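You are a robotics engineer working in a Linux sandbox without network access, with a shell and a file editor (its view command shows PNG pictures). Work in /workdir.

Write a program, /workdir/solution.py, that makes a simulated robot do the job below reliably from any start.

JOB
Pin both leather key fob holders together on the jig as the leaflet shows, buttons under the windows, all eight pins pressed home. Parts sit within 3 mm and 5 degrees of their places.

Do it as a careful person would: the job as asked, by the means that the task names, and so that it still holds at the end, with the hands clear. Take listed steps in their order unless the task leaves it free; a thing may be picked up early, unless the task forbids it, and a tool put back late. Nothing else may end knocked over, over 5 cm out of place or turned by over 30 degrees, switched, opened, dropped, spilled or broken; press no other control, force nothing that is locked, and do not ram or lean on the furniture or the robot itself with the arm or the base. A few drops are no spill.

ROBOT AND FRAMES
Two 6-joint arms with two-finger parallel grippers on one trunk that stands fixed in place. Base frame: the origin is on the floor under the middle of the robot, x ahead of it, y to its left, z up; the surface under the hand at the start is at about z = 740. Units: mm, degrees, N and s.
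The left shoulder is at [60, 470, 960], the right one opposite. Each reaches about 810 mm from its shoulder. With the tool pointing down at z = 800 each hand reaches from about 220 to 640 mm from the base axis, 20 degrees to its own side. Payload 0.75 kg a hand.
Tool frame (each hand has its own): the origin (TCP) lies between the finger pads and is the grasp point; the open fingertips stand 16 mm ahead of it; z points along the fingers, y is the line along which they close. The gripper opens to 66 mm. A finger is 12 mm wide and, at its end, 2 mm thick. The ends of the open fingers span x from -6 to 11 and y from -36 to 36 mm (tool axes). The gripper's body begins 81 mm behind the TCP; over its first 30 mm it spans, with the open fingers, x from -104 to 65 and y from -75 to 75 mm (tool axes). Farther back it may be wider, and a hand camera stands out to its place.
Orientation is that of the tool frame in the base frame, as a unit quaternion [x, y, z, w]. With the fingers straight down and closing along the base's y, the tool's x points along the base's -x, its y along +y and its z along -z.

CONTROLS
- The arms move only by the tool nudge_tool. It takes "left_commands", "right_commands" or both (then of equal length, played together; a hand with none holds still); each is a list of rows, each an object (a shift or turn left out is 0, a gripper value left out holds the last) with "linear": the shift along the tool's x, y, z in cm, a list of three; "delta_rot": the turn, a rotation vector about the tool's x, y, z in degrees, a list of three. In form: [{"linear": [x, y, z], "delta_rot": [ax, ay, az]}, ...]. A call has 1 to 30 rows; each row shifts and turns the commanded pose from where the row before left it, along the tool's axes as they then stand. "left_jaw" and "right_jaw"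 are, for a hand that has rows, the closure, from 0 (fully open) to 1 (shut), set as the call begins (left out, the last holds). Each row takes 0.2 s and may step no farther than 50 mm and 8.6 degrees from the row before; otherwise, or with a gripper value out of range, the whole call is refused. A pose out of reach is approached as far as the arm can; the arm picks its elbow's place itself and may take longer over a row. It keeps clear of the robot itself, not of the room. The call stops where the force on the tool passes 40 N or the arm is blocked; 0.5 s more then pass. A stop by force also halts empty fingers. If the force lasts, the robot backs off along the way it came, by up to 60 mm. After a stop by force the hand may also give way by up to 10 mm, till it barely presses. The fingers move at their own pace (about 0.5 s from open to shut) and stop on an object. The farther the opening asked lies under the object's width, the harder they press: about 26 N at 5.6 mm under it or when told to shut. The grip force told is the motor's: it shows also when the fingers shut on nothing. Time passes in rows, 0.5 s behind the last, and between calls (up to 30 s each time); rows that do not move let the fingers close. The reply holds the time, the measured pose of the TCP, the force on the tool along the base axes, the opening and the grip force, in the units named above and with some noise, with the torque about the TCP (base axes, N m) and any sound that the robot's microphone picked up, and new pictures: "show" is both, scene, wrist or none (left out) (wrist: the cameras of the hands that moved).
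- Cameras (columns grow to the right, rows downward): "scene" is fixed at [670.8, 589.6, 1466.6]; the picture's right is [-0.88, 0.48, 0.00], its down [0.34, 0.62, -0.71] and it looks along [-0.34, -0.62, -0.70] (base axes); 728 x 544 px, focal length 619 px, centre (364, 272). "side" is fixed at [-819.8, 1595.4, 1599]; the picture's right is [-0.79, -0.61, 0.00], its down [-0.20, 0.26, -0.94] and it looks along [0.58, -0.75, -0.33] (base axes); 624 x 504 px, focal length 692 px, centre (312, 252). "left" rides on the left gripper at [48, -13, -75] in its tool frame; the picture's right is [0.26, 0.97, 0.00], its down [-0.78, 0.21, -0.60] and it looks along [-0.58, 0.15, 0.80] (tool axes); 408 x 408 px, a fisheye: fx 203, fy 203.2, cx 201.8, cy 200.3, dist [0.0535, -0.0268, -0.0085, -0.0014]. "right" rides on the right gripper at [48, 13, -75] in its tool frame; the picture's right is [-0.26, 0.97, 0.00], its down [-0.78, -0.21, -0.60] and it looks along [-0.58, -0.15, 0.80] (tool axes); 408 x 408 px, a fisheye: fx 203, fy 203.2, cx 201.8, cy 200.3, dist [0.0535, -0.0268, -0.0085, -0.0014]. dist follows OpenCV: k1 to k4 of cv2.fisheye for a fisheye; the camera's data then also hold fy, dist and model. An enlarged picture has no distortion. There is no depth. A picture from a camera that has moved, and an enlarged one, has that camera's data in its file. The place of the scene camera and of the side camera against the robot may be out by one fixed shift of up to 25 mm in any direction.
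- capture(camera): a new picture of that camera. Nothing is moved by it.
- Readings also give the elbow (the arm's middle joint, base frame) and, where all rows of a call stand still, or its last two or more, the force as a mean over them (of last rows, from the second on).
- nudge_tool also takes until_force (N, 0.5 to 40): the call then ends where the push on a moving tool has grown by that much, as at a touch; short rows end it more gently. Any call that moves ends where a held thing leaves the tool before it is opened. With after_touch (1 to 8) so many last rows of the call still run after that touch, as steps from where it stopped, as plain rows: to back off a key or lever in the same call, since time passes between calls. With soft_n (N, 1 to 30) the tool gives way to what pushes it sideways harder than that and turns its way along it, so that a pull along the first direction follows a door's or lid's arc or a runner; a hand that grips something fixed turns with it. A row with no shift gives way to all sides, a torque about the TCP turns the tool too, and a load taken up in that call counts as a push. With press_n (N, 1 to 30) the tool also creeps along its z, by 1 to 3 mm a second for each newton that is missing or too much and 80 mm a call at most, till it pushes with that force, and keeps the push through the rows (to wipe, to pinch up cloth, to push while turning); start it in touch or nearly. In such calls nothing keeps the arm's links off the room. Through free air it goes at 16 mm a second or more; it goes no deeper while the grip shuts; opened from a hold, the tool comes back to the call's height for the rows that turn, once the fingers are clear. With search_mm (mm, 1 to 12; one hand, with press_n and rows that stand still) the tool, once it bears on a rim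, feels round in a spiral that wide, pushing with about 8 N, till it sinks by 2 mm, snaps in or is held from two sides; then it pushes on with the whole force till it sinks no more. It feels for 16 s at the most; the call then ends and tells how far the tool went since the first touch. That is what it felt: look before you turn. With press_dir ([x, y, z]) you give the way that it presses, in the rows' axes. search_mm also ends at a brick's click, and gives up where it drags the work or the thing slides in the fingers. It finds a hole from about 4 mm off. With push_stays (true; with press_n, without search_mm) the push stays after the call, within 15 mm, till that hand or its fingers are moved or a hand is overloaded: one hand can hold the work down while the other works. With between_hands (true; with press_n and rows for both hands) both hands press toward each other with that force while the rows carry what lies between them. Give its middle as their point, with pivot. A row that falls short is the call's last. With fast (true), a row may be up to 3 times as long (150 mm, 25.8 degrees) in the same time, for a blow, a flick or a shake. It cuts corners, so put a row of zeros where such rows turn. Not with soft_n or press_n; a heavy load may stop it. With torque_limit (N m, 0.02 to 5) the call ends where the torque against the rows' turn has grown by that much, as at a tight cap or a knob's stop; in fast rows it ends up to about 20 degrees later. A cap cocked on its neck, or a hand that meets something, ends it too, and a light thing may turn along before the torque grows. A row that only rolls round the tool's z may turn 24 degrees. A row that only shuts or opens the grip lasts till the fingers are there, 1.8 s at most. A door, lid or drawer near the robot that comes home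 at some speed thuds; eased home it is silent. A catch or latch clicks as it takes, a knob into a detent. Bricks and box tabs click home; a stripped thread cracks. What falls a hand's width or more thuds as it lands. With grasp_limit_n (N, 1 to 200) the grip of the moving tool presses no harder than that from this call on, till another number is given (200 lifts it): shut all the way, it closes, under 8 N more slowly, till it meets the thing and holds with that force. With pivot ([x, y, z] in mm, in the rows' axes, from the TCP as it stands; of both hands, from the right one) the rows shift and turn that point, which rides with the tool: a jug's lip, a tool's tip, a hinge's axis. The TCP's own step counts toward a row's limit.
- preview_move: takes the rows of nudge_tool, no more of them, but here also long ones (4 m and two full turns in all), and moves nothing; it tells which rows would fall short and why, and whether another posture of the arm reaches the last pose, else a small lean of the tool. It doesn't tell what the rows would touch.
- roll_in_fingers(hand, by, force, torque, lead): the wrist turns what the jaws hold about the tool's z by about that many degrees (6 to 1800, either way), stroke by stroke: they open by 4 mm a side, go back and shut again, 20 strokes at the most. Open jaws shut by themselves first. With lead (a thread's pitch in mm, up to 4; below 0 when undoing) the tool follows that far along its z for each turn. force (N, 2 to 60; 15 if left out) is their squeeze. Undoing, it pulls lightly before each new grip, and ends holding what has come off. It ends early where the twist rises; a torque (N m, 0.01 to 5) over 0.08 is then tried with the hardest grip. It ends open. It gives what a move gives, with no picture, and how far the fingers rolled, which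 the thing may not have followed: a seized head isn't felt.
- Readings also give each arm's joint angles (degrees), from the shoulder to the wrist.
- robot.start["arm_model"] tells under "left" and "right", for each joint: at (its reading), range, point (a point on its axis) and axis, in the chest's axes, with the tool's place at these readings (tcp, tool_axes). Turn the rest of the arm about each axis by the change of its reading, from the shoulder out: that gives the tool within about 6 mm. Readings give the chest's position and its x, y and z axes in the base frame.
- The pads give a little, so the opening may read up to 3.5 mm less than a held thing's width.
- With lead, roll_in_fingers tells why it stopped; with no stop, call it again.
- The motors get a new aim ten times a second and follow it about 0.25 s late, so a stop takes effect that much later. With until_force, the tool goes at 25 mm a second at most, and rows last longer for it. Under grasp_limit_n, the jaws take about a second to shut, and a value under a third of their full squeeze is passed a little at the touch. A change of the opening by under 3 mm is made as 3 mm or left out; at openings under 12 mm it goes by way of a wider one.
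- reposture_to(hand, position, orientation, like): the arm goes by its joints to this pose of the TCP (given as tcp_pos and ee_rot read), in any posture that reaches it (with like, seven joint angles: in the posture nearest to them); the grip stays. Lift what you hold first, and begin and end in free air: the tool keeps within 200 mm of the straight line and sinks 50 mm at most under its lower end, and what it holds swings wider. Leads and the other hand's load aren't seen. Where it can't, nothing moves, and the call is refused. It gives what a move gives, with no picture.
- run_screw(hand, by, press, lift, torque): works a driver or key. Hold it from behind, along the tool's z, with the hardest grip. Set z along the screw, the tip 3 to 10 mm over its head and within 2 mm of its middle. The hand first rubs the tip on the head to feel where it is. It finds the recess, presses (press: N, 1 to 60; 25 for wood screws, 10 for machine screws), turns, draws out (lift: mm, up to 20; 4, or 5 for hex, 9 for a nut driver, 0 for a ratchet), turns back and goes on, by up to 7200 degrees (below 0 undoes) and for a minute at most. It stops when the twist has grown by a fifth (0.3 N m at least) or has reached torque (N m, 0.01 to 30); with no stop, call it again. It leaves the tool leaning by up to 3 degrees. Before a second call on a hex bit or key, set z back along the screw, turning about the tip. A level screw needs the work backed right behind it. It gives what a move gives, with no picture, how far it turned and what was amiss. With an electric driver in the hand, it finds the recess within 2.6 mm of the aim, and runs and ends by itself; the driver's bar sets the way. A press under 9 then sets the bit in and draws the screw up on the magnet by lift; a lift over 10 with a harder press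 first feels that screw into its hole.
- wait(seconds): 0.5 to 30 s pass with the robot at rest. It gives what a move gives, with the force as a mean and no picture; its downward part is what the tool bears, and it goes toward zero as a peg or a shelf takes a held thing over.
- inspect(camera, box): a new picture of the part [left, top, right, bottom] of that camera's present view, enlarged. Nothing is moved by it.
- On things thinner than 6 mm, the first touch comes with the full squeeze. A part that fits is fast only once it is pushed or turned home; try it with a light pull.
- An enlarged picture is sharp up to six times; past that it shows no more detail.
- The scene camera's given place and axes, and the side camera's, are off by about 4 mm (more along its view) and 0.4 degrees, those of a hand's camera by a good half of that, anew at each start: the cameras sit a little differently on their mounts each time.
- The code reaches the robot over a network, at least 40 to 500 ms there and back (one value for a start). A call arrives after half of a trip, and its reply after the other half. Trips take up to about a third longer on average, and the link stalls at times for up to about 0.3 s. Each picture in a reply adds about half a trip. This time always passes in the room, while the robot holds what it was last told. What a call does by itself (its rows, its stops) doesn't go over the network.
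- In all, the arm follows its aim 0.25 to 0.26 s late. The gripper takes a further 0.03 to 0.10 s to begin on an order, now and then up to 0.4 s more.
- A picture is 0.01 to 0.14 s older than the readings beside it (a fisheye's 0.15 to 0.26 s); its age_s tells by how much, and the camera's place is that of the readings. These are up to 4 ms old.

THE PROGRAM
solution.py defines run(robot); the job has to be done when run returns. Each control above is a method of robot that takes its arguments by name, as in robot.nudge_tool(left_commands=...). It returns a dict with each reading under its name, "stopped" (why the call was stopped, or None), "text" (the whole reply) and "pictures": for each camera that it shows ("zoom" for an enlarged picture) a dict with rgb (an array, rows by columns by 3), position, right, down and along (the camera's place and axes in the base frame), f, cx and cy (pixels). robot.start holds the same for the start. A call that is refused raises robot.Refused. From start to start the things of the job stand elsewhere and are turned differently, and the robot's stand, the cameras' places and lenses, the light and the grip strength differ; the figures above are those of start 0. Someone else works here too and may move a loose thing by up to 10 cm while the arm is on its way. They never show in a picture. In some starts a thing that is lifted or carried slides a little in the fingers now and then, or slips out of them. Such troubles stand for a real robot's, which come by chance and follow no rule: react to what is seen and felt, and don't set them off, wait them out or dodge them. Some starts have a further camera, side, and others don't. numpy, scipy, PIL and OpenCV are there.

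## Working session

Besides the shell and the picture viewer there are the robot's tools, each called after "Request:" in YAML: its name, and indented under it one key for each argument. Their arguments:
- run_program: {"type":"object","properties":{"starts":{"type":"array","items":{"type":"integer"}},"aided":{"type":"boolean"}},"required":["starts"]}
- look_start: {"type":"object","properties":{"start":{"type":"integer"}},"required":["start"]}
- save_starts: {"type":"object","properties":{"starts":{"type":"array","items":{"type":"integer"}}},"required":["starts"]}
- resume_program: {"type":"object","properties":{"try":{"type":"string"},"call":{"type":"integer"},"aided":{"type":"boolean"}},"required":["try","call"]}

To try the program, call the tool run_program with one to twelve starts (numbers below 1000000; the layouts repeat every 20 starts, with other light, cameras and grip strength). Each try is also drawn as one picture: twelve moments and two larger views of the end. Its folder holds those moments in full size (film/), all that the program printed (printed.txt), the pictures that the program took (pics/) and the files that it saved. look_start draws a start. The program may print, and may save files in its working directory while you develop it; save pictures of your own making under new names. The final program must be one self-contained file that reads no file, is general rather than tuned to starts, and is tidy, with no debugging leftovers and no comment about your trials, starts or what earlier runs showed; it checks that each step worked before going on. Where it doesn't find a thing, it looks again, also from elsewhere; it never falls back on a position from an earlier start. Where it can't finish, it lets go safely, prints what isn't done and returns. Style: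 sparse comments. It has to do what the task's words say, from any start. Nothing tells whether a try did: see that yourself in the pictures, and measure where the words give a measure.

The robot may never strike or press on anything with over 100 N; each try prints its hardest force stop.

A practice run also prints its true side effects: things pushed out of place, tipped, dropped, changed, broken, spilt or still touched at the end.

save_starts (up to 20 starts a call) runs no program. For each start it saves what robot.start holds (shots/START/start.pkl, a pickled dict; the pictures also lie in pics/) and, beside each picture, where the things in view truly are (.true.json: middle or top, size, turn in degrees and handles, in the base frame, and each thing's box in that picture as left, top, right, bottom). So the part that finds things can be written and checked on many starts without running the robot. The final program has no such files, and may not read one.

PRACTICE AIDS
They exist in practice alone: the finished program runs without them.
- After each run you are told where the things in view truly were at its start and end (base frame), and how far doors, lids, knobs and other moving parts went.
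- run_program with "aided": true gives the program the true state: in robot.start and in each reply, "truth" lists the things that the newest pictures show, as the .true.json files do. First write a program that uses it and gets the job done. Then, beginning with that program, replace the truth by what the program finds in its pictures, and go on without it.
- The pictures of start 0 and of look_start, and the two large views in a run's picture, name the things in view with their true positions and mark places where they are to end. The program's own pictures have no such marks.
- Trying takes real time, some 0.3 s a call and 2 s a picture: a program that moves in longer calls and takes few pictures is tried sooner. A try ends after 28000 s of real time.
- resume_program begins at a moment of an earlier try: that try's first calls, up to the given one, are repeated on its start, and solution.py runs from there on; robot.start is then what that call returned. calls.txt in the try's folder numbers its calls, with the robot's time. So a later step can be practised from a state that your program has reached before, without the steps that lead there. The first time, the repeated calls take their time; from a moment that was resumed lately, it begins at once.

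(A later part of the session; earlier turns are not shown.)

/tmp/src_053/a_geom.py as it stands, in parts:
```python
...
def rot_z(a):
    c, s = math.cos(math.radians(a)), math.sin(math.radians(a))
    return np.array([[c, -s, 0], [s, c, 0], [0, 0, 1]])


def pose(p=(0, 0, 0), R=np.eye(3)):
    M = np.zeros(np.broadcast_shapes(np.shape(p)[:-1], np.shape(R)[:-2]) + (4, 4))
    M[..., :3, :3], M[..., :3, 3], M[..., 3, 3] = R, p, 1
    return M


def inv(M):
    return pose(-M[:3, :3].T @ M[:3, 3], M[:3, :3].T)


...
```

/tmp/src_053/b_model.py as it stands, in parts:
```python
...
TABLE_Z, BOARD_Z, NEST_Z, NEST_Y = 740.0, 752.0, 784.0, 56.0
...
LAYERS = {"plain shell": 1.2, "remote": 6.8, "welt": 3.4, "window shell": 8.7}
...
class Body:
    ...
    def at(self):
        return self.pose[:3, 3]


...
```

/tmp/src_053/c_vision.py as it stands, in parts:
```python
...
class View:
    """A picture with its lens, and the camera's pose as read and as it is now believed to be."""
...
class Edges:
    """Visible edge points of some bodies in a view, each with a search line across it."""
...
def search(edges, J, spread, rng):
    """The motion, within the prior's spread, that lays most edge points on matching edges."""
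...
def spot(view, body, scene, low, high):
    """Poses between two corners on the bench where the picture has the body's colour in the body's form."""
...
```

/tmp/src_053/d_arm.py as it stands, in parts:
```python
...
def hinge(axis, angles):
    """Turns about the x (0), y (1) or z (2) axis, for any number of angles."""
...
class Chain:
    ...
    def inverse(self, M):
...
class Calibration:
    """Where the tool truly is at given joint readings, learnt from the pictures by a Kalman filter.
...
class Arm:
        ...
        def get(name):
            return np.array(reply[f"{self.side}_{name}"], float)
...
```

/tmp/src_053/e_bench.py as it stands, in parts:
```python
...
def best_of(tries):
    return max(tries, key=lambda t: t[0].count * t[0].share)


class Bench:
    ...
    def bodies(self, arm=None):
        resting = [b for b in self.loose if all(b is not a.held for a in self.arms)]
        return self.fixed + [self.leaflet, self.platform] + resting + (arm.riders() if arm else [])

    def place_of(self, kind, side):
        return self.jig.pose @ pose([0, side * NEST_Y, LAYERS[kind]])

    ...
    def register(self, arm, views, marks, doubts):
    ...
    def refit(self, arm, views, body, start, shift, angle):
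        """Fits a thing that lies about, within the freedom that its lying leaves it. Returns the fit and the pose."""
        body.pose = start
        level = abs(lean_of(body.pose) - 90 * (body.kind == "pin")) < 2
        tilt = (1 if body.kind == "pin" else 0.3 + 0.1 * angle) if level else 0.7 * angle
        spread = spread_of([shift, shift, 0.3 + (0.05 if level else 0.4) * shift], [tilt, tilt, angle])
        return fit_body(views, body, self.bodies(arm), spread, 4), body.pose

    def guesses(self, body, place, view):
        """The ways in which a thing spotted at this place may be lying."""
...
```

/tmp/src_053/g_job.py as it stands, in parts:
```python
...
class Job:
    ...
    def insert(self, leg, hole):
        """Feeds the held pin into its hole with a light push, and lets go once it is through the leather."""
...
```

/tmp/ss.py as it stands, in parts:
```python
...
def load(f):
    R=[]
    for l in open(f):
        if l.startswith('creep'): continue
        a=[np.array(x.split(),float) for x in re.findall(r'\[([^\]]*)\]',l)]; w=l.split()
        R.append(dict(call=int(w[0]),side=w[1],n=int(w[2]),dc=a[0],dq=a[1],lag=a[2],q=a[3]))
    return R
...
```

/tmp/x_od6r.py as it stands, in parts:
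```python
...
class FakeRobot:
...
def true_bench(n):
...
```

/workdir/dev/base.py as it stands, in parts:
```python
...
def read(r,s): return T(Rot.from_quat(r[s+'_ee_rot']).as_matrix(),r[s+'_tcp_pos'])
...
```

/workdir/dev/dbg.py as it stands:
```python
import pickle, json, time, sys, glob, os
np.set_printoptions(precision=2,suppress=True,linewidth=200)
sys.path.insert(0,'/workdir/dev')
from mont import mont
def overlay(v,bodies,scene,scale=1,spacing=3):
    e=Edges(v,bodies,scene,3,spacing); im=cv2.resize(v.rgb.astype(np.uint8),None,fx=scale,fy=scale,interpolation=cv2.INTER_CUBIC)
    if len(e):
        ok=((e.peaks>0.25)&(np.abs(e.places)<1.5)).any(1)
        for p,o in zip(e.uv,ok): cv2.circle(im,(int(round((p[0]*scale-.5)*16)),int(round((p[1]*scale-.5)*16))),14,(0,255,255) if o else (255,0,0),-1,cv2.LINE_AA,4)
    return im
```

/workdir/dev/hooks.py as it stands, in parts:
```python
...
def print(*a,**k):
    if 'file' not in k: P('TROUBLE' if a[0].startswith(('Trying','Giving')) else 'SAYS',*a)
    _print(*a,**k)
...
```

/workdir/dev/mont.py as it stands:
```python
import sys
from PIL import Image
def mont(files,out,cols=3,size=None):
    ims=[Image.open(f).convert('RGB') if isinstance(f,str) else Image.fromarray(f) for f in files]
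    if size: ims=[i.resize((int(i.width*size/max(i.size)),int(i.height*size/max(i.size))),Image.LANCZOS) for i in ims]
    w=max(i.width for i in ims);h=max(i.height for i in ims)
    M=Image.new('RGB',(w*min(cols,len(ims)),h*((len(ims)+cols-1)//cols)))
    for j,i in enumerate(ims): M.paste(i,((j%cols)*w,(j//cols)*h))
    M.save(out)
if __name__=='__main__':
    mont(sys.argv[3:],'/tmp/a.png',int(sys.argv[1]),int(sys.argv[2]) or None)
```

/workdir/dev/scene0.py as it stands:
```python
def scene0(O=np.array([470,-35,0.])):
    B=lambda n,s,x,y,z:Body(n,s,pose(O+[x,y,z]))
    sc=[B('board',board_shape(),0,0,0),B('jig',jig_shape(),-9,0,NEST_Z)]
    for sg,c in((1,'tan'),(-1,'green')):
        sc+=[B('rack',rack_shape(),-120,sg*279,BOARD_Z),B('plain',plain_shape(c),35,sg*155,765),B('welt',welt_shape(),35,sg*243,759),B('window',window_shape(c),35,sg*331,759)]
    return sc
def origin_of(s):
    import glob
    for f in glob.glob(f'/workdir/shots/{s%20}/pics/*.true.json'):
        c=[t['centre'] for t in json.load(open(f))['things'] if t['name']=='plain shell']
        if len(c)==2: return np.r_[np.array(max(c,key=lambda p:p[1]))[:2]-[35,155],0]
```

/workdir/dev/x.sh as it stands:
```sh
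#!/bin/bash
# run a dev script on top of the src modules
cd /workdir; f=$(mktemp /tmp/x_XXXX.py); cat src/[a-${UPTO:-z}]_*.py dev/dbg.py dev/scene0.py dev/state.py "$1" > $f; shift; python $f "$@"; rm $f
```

```bash
cd /workdir; cat > /tmp/h81.py <<'X'
import glob,json,re,os,sys,time
from PIL import Image
np.set_printoptions(precision=1,suppress=True,linewidth=200)
def pic(f):
    d=json.load(open(f)); d['rgb']=np.array(Image.open(f[:-5]+'.png').convert('RGB')); return d
def overlay(v,bodies,scene,spacing=3):
    e=Edges(v,bodies,scene,3,spacing); im=v.rgb.astype(np.uint8).copy()
    if len(e):
        ok=((e.peaks>0.25)&(np.abs(e.places)<1.5)).any(1)
        for p,o in zip(e.uv,ok): cv2.circle(im,(int(round((p[0]-.5)*16)),int(round((p[1]-.5)*16))),16,(0,255,255) if o else (255,0,0),-1,cv2.LINE_AA,4)
    return im
d='runs/053_start81'
b=true_bench(81)
for s in (1,-1): b.parts['plain shell',s].pose=b.place_of('plain shell',s)
rem=b.parts['remote',1]; b.loose.remove(rem)
def group(w,side,zs,gap=66):
    arm=b.arms[side=='right']
    wide=View(pic('%s/pics/%03d_%s.json'%(d,w,side))); zooms=[View(pic('%s/pics/%03d_zoom.json'%(d,z))) for z in zs]
    st=FakeRobot(81).start; nominal=inv(pose(st[side+'_tcp_pos'],Rotation.from_quat(st[side+'_ee_rot']).as_matrix()))@View(st['pictures'][side]).read
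    arm.q=arm.chain.inverse(wide.read@inv(nominal)); arm.gap=gap; arm.calibration=Calibration(arm.chain)
    marks=[x for x in b.bodies() if x in b.fixed or x.kind in LAYERS]
    ok=b.register(arm,[wide],marks,(0.7,4,10)); ok2=b.register(arm,[wide],marks,(0.7,))
    for z in zooms: z.pose=arm.pose@arm.camera
    wide.pose=arm.pose@arm.camera
    return arm,ok and ok2,wide,zooms
def att(M): 
    return 'at %s yaw %.0f pitch %.0f roll %.0f'%(M[:3,3],*Rotation.from_matrix(M[:3,:3]).as_euler('ZYX',degrees=True))
X
cat /tmp/h81.py > /tmp/t41.py; cat >> /tmp/t41.py <<'X'
from mont import mont
ims=[]
for w,side,zs in ((197,'left',[198]),(206,'left',[207]),(211,'left',[212]),(217,'left',[218]),(231,'left',[232]),(355,'left',[356]),(1011,'left',[1012]),(1017,'left',[1018])):
    arm,ok,wide,zooms=group(w,side,zs)
    tries=[]
    for roll in (-50,-35,-20):
      for yaw in (35,50):
        tries.append(b.refit(arm,zooms,rem,pose([409,89,768],rot_z(yaw)@hinge(0,roll)),3,9))
    r,M=best_of(tries); rem.pose=M
    print(w,ok,'best %.2f/%d'%(r.share,r.count),att(M))
    ims.append(overlay(zooms[0],[rem],b.bodies(arm)+[rem]))
    pl=[p for p,_ in zip(spot(wide,Body('remote',rem.shape,pose([0,0,BOARD_Z+8.9])),b.bodies(arm),*(b.board.at[:2]+[[-260,-520],[260,520]])),range(3))]
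    for p in pl:
        if math.dist(p[:2,3],[409,89])>30: continue
        G=b.guesses(rem,p,wide); T=[b.refit(arm,zooms,rem,M,3,9) for M in G]
        r,M=best_of(T); print('   spot',att(p),len(G),'-> %.2f/%d'%(r.share,r.count),att(M))
mont(ims,'/tmp/a.png',4,400)
X
sed -i 's/^from mont import mont/sys.path.insert(0,"dev"); from mont import mont/' /tmp/t41.py; dev/x.sh /tmp/t41.py
```

```text
197 True best 0.86/248 at [408.4  89.2 767.3] yaw 45 pitch -0 roll -47
   spot at [409.5  87.  760.9] yaw 45 pitch 0 roll 0 14 -> 0.34/94 at [411.3  89.8 777.4] yaw 53 pitch 41 roll -44
206 True best 0.94/273 at [408.5  88.8 767.5] yaw 45 pitch -0 roll -48
   spot at [409.5  87.  760.9] yaw 45 pitch 0 roll 0 12 -> 0.46/125 at [410.2  87.2 762. ] yaw 45 pitch -1 roll -1
211 True best 0.77/189 at [408.   89.3 767.3] yaw 44 pitch -0 roll -46
   spot at [408.   85.5 760.9] yaw 45 pitch 0 roll 0 10 -> 0.24/66 at [412.8  86.9 768.6] yaw 48 pitch 9 roll -13
217 True best 0.93/268 at [408.5  88.7 767.4] yaw 45 pitch -0 roll -48
   spot at [411.   87.  760.9] yaw 45 pitch 0 roll 0 12 -> 0.41/119 at [409.3  90.4 771.7] yaw 37 pitch 25 roll -21
231 True best 0.74/146 at [408.2  89.1 767.4] yaw 44 pitch -1 roll -46
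355 True best 0.93/268 at [408.6  89.  767.1] yaw 45 pitch -0 roll -48
   spot at [411.   87.  760.9] yaw 45 pitch 0 roll 0 12 -> 0.45/121 at [410.5  87.4 761.4] yaw 44 pitch -1 roll -1
1011 True best 0.95/231 at [408.5  89.1 767.5] yaw 45 pitch 0 roll -48
   spot at [399.   76.5 760.9] yaw 105 pitch 0 roll 0 12 -> 0.12/32 at [398.4  92.2 772.6] yaw 111 pitch -0 roll -0
1017 True best 0.95/277 at [408.5  89.1 767.4] yaw 45 pitch -0 roll -47
   spot at [411.   88.5 760.9] yaw 45 pitch 0 roll 0 12 -> 0.34/101 at [410.3  88.5 773.2] yaw -135 pitch -16 roll 24
```

View /tmp/a.png

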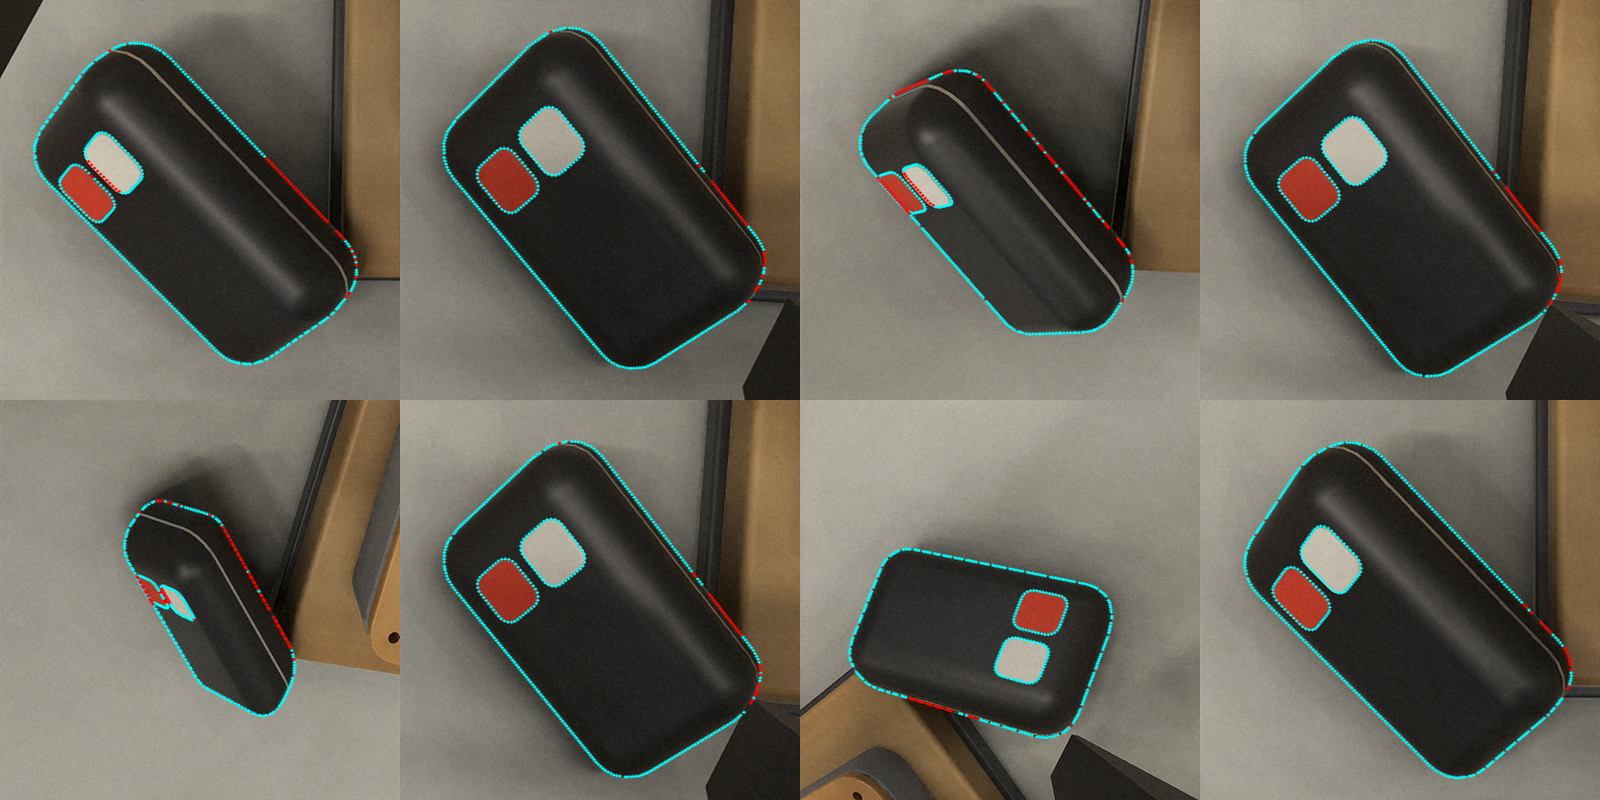

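```bash
cd /workdir; for d in runs/053_*; do echo "== $d $(wc -l < $d/calls.txt)"; cat $d/printed.txt | cut -c1-120 | uniq -c; done; grep -c "stopped on its way\|slipped" runs/0[345]*/printed.txt | grep -v ':0' | tr '\n' ' '; ls runs | grep -c '^0[345]'
```

```text
== runs/053_start120 1208
      1 Trying again: the brass pin is no longer where it was.
      1 Trying again: the brass pin needs another grasp.
      1 Trying again: the brass pin did not budge.
      1 Both holders are pinned, all eight pins home.
== runs/053_start81 1350
      1 Trying again: the right camera can't make out its fingers.
      1 Trying again: the left arm was stopped on its way.
     12 Trying again: the black remote is no longer where it was.
      1 Not done: the brown welt is not on the jig; the tan window shell is not on the jig; the brown welt is not on the jig; th
== runs/053_start83 1086
      1 Trying again: the right arm was stopped on its way.
      1 Both holders are pinned, all eight pins home.
== runs/053_start86 1144
      1 Trying again: the brass pin is no longer where it was.
      1 Trying again: the right arm was stopped on its way.
      4 Trying again: the brown welt is no longer where it was.
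      1 Both holders are pinned, all eight pins home.
== runs/053_start88 1080
      1 Trying again: the left hand could not be lined up.
      1 Trying again: the brass pin needs another grasp.
      1 Both holders are pinned, all eight pins home.
== runs/053_start90 1140
      1 Both holders are pinned, all eight pins home.
== runs/053_start91 1096
      1 Trying again: the black remote needs another grasp.
      1 Trying again: the pin was held up 7 mm into its hole.
      1 Trying again: the brass pin is no longer where it was.
      1 Both holders are pinned, all eight pins home.
== runs/053_start92 1085
      1 Both holders are pinned, all eight pins home.
== runs/053_start95 1118
      1 Trying again: the brass pin did not budge.
      1 Trying again: the brass pin is no longer where it was.
      1 Both holders are pinned, all eight pins home.
== runs/053_start97 1168
      1 Both holders are pinned, all eight pins home.
== runs/053_start98 1117
      1 Trying again: the fingers were held up over the blue remote.
      1 Trying again: the brass pin has slid in the fingers.
      1 Both holders are pinned, all eight pins home.
== runs/053_start99 1058
      1 Both holders are pinned, all eight pins home.
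runs/037_start32/printed.txt:1 runs/037_start5/printed.txt:1 runs/049_start68/printed.txt:1 runs/049_start75/printed.txt:1 runs/051_start100/printed.txt:2 runs/052_start69/printed.txt:1 runs/053_start81/printed.txt:1 runs/053_start83/printed.txt:1 runs/053_start86/printed.txt:1 100
```

View /workdir/runs/053_start86/film.png

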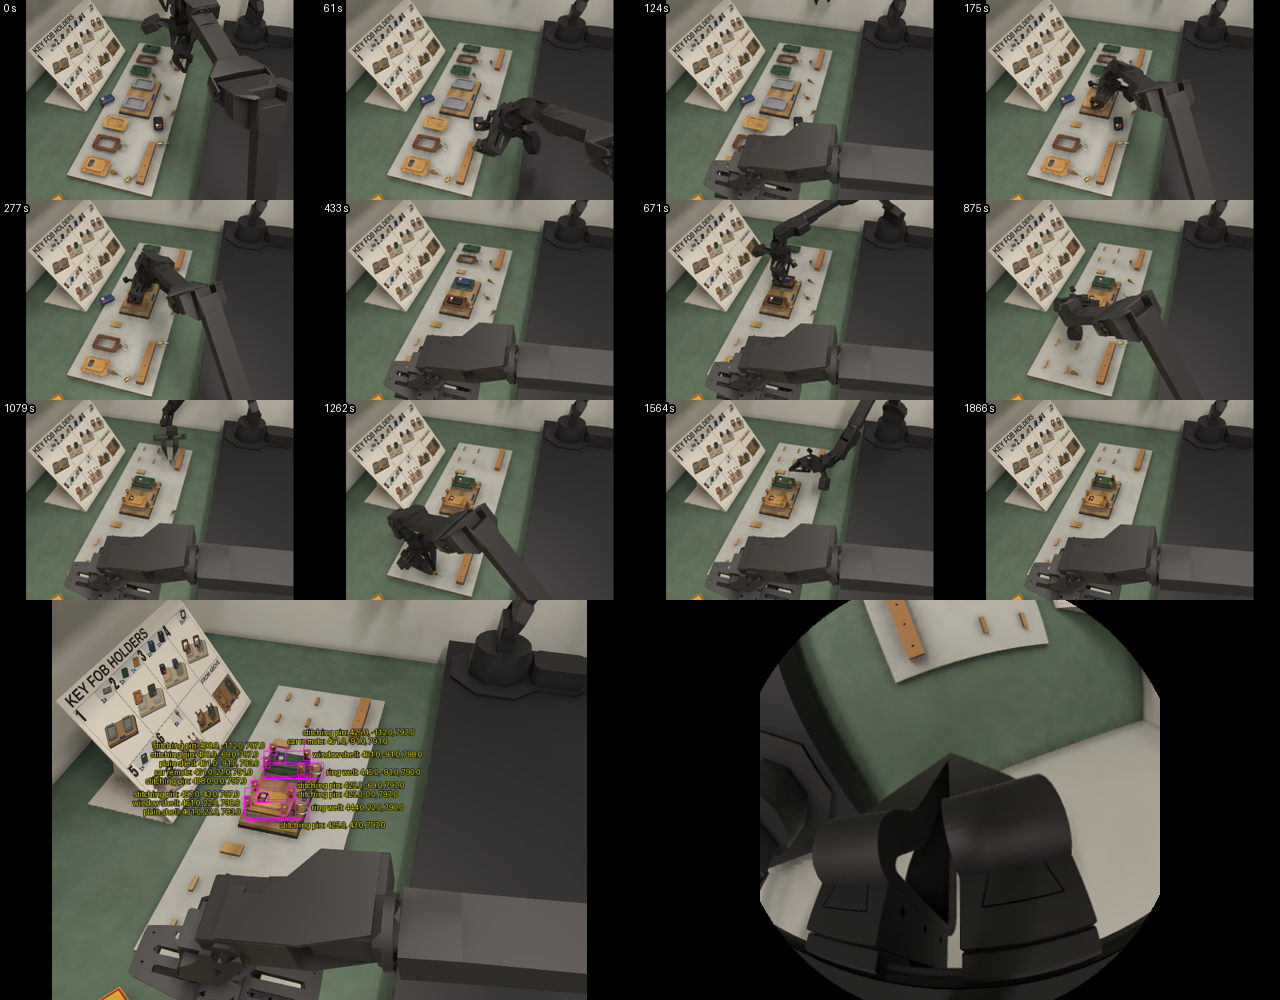

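```bash
cd /workdir; cat > /tmp/picsat.py <<'X'
import sys,glob,os,re
d=sys.argv[1]; t0,t1=float(sys.argv[2]),float(sys.argv[3])
calls=[(int(l.split()[0]),float(l.split()[1])) for l in open(d+'/calls.txt') if re.search('capture|inspect',l)]
fs=sorted([f for f in glob.glob(d+'/pics/*.png') if not os.path.basename(f).startswith('000')],key=lambda f:int(os.path.basename(f).split('_')[0]))
assert len(fs)==len(calls)
for f,(c,t) in zip(fs,calls):
    if t0<=t<=t1: print(f if len(sys.argv)>4 else '%s call %d t %.0f'%(os.path.basename(f),c,t))
X
python /tmp/picsat.py runs/053_start86 433 680 | tr '\n' ';'; python dev/mont.py 10 190 $(python /tmp/picsat.py runs/053_start86 433 680 f)
```

```text
305_right.png call 268 t 443;306_zoom.png call 269 t 443;311_right.png call 274 t 448;312_zoom.png call 275 t 449;325_right.png call 287 t 467;326_zoom.png call 288 t 468;327_zoom.png call 289 t 469;330_right.png call 292 t 474;331_zoom.png call 293 t 474;334_right.png call 296 t 479;335_zoom.png call 297 t 480;340_right.png call 301 t 489;341_zoom.png call 302 t 490;346_right.png call 307 t 502;347_zoom.png call 308 t 502;350_right.png call 311 t 506;351_zoom.png call 312 t 507;355_right.png call 315 t 516;356_zoom.png call 316 t 516;361_right.png call 321 t 528;362_zoom.png call 322 t 529;363_zoom.png call 323 t 530;366_right.png call 326 t 535;367_zoom.png call 327 t 536;371_right.png call 330 t 545;372_zoom.png call 331 t 546;377_right.png call 336 t 557;378_zoom.png call 337 t 558;381_right.png call 340 t 563;382_zoom.png call 341 t 564;386_right.png call 344 t 573;387_zoom.png call 345 t 574;392_right.png call 350 t 586;393_zoom.png call 351 t 586;394_zoom.png call 352 t 588;397_right.png call 355 t 592;398_zoom.png call 356 t 593;403_right.png call 360 t 606;404_zoom.png call 361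 t 606;409_right.png call 366 t 612;410_zoom.png call 367 t 612;422_right.png call 379 t 632;423_zoom.png call 380 t 632;434_right.png call 390 t 648;435_zoom.png call 391 t 649;440_right.png call 396 t 654;441_zoom.png call 397 t 654;449_right.png call 405 t 668;450_zoom.png call 406 t 668;
```

View /tmp/a.png

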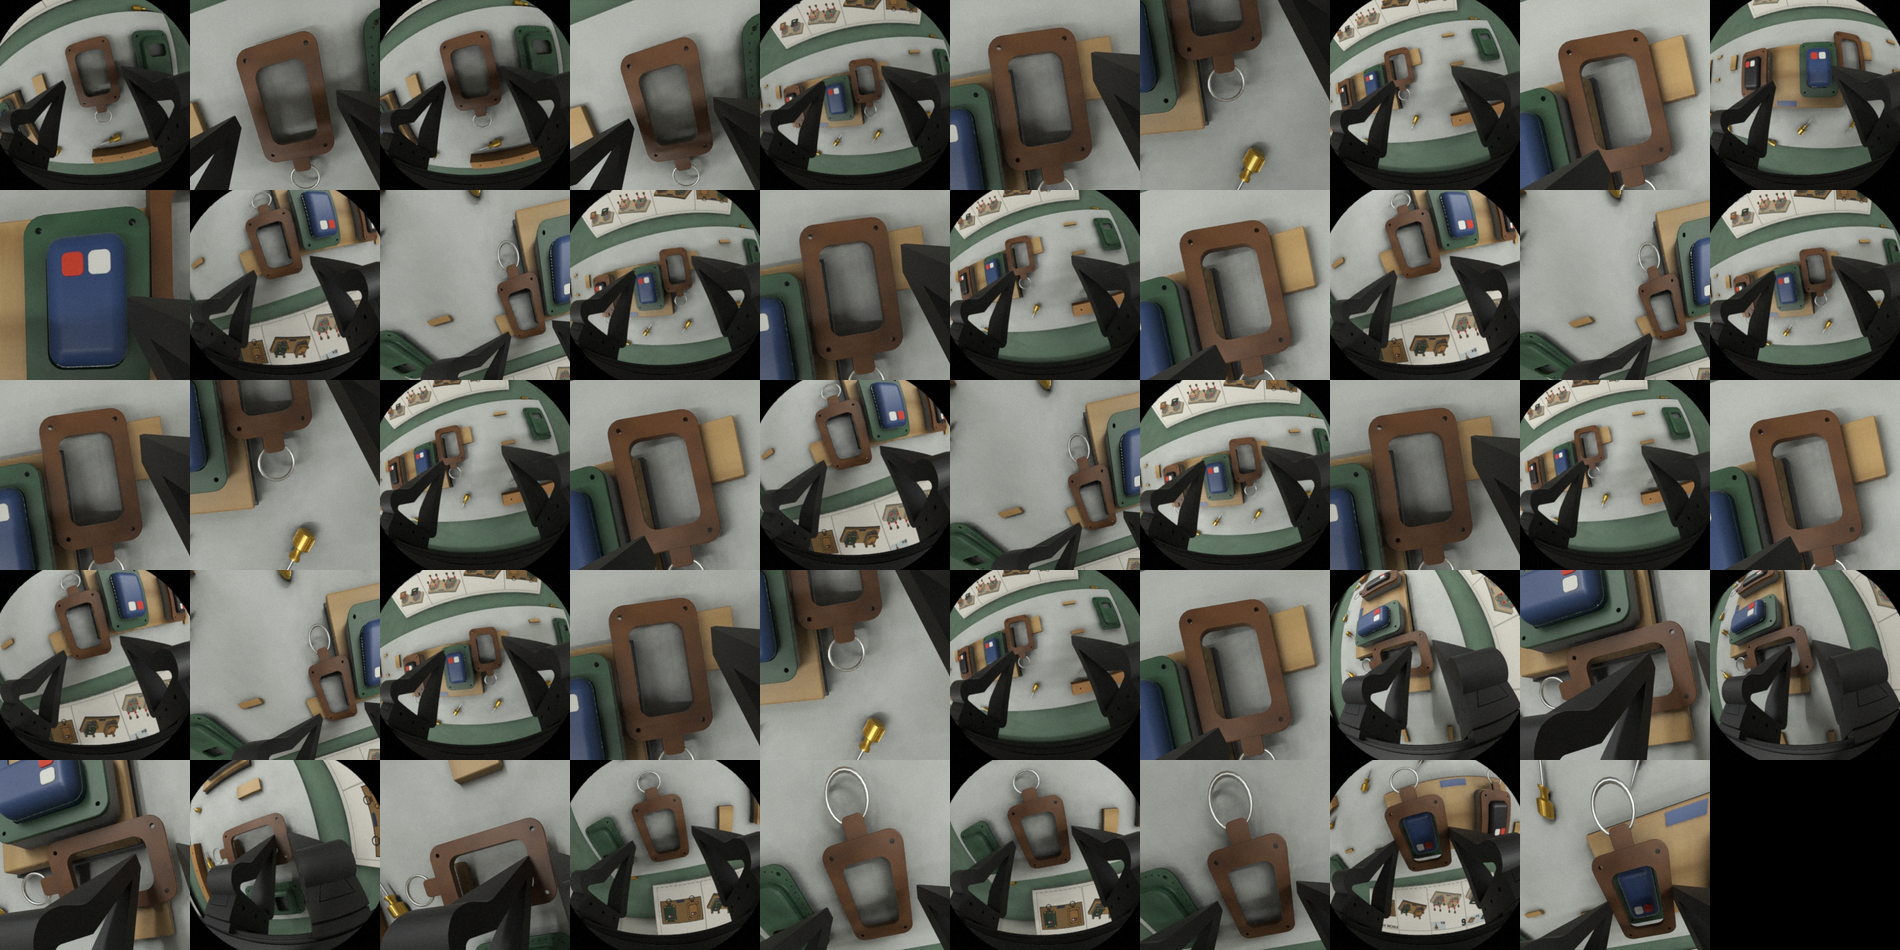

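```bash
cd /workdir; cat > /tmp/hh.py <<'X'
import glob,json,re,os,sys,time
sys.path.insert(0,"dev"); from mont import mont
from PIL import Image
np.set_printoptions(precision=1,suppress=True,linewidth=200)
def pic(f):
    d=json.load(open(f)); d['rgb']=np.array(Image.open(f[:-5]+'.png').convert('RGB')); return d
def overlay(v,bodies,scene,spacing=3):
    e=Edges(v,bodies,scene,3,spacing); im=v.rgb.astype(np.uint8).copy()
    if len(e):
        ok=((e.peaks>0.25)&(np.abs(e.places)<1.5)).any(1)
        for p,o in zip(e.uv,ok): cv2.circle(im,(int(round((p[0]-.5)*16)),int(round((p[1]-.5)*16))),16,(0,255,255) if o else (255,0,0),-1,cv2.LINE_AA,4)
    return im
def setup(n,laid,lost):
    b=true_bench(n)
    for key in [(k,s) for k in LAYERS for s in (1,-1)][:laid]: b.parts[key].pose=b.place_of(*key)
    body=b.parts[lost]; b.loose.remove(body)
    return b,body
def group(b,d,w,side,zs,gap=66):
    arm=b.arms[side=='right']; n=int(d.split('start')[-1])
    wide=View(pic('%s/pics/%03d_%s.json'%(d,w,side))); zooms=[View(pic('%s/pics/%03d_zoom.json'%(d,z))) for z in zs]
    st=FakeRobot(n).start; nominal=inv(pose(st[side+'_tcp_pos'],Rotation.from_quat(st[side+'_ee_rot']).as_matrix()))@View(st['pictures'][side]).read
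    arm.q=arm.chain.inverse(wide.read@inv(nominal)); arm.gap=gap; arm.calibration=Calibration(arm.chain)
    wide.pose=arm.pose@arm.camera
    marks=[x for x in b.bodies() if x in b.fixed or x.kind in LAYERS]
    ok=b.register(arm,[wide],marks,(0.7,4,10)); ok2=b.register(arm,[wide],marks,(0.7,))
    for z in zooms: z.pose=arm.pose@arm.camera
    wide.pose=arm.pose@arm.camera
    return arm,ok and ok2,wide,zooms
def att(M): 
    return 'at %s yaw %.0f pitch %.0f roll %.0f'%(M[:3,3],*Rotation.from_matrix(M[:3,:3]).as_euler('ZYX',degrees=True))
def spots(b,arm,wide,body,n=3):
    rest = {"pin": 752, "remote": BOARD_Z + 8.9, "plain shell": 760}.get(body.kind, 755)
    return [p for p,_ in zip(spot(wide,Body(body.kind,body.shape,pose([0,0,rest])),b.bodies(arm),*(b.board.at[:2]+[[-260,-520],[260,520]])),range(n))]
X
cat /tmp/hh.py > /tmp/t42.py; cat >> /tmp/t42.py <<'X'
d='runs/053_start86'; b,body=setup(86,5,('welt',-1)); ims=[]
for w,zs in ((325,[326]),(330,[331]),(350,[351]),(355,[356]),(392,[393]),(397,[398])):
    arm,ok,wide,zooms=group(b,d,w,'right',zs)
    for p in spots(b,arm,wide,body,1):
        G=b.guesses(body,p,wide); t=time.time(); T=[b.refit(arm,zooms,body,M,3,9) for M in G]
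        print(w,ok,'spot',att(p),len(G),'%.1fs'%(time.time()-t))
        for r,M in sorted(T,key=lambda t:-t[0].count*t[0].share)[:4]: print('    %.2f/%d'%(r.share,r.count),att(M))
        body.pose=best_of(T)[1]; ims.append(overlay(zooms[0],[body],b.bodies(arm)+[body]))
mont(ims,'/tmp/a.png',3,400)
X
dev/x.sh /tmp/t42.py
```

```text
325 True spot at [ 492. -150.  755.] yaw 0 pitch 0 roll 0 14 0.8s
    0.52/227 at [ 489.8 -150.2  765.5] yaw 1 pitch -0 roll 13
    0.39/180 at [ 490.6 -149.6  767.2] yaw 179 pitch -7 roll -8
    0.36/167 at [ 491.4 -150.3  773.7] yaw -0 pitch 8 roll 22
    0.32/147 at [ 490.9 -150.3  772.5] yaw 180 pitch -6 roll -21
330 True spot at [ 495.  -148.5  755. ] yaw 0 pitch 0 roll 0 11 0.6s
    0.61/260 at [ 489.7 -151.3  767.3] yaw 1 pitch 2 roll 13
    0.56/234 at [ 489.7 -151.3  767.3] yaw -179 pitch -2 roll -13
    0.48/204 at [ 488.6 -152.3  770.1] yaw 1 pitch 4 roll 13
    0.47/198 at [ 488.9 -152.   769.5] yaw -179 pitch -3 roll -13
350 True spot at [ 495.  -148.5  755. ] yaw 0 pitch 0 roll 0 11 0.6s
    0.63/268 at [ 489.7 -151.2  767.2] yaw 1 pitch 2 roll 13
    0.57/244 at [ 489.7 -151.2  767.2] yaw -179 pitch -2 roll -13
    0.56/241 at [ 489.1 -151.8  769.3] yaw 1 pitch 4 roll 13
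    0.48/205 at [ 488.6 -152.2  770.3] yaw -179 pitch -4 roll -13
355 True spot at [ 493.5 -150.   755. ] yaw 0 pitch 0 roll 0 14 0.4s
    0.38/71 at [ 495.9 -148.4  787.6] yaw -2 pitch -0 roll -0
    0.40/64 at [ 491.9 -150.5  769.8] yaw 178 pitch -0 roll 0
    0.35/61 at [ 490.5 -150.3  767.7] yaw 1 pitch 4 roll 13
    0.35/61 at [ 490.6 -149.4  769.7] yaw 2 pitch -0 roll 0
392 True spot at [ 492. -150.  755.] yaw 0 pitch 0 roll 0 14 0.9s
    0.44/204 at [ 490.5 -149.5  767.6] yaw -1 pitch 7 roll 8
    0.38/179 at [ 491.1 -150.2  773.1] yaw -0 pitch 7 roll 22
    0.37/171 at [ 490.5 -149.5  767.5] yaw 179 pitch -7 roll -8
    0.33/152 at [ 490.8 -150.2  772.4] yaw 180 pitch -6 roll -21
397 True spot at [ 495.  -148.5  755. ] yaw 0 pitch 0 roll 0 11 0.6s
    0.64/277 at [ 489.8 -151.1  767. ] yaw 1 pitch 2 roll 13
    0.57/244 at [ 489.6 -151.2  767.3] yaw -179 pitch -2 roll -13
    0.49/214 at [ 488.8 -152.   769.7] yaw 1 pitch 3 roll 13
    0.48/205 at [ 488.8 -151.9  769.7] yaw -179 pitch -4 roll -13
```

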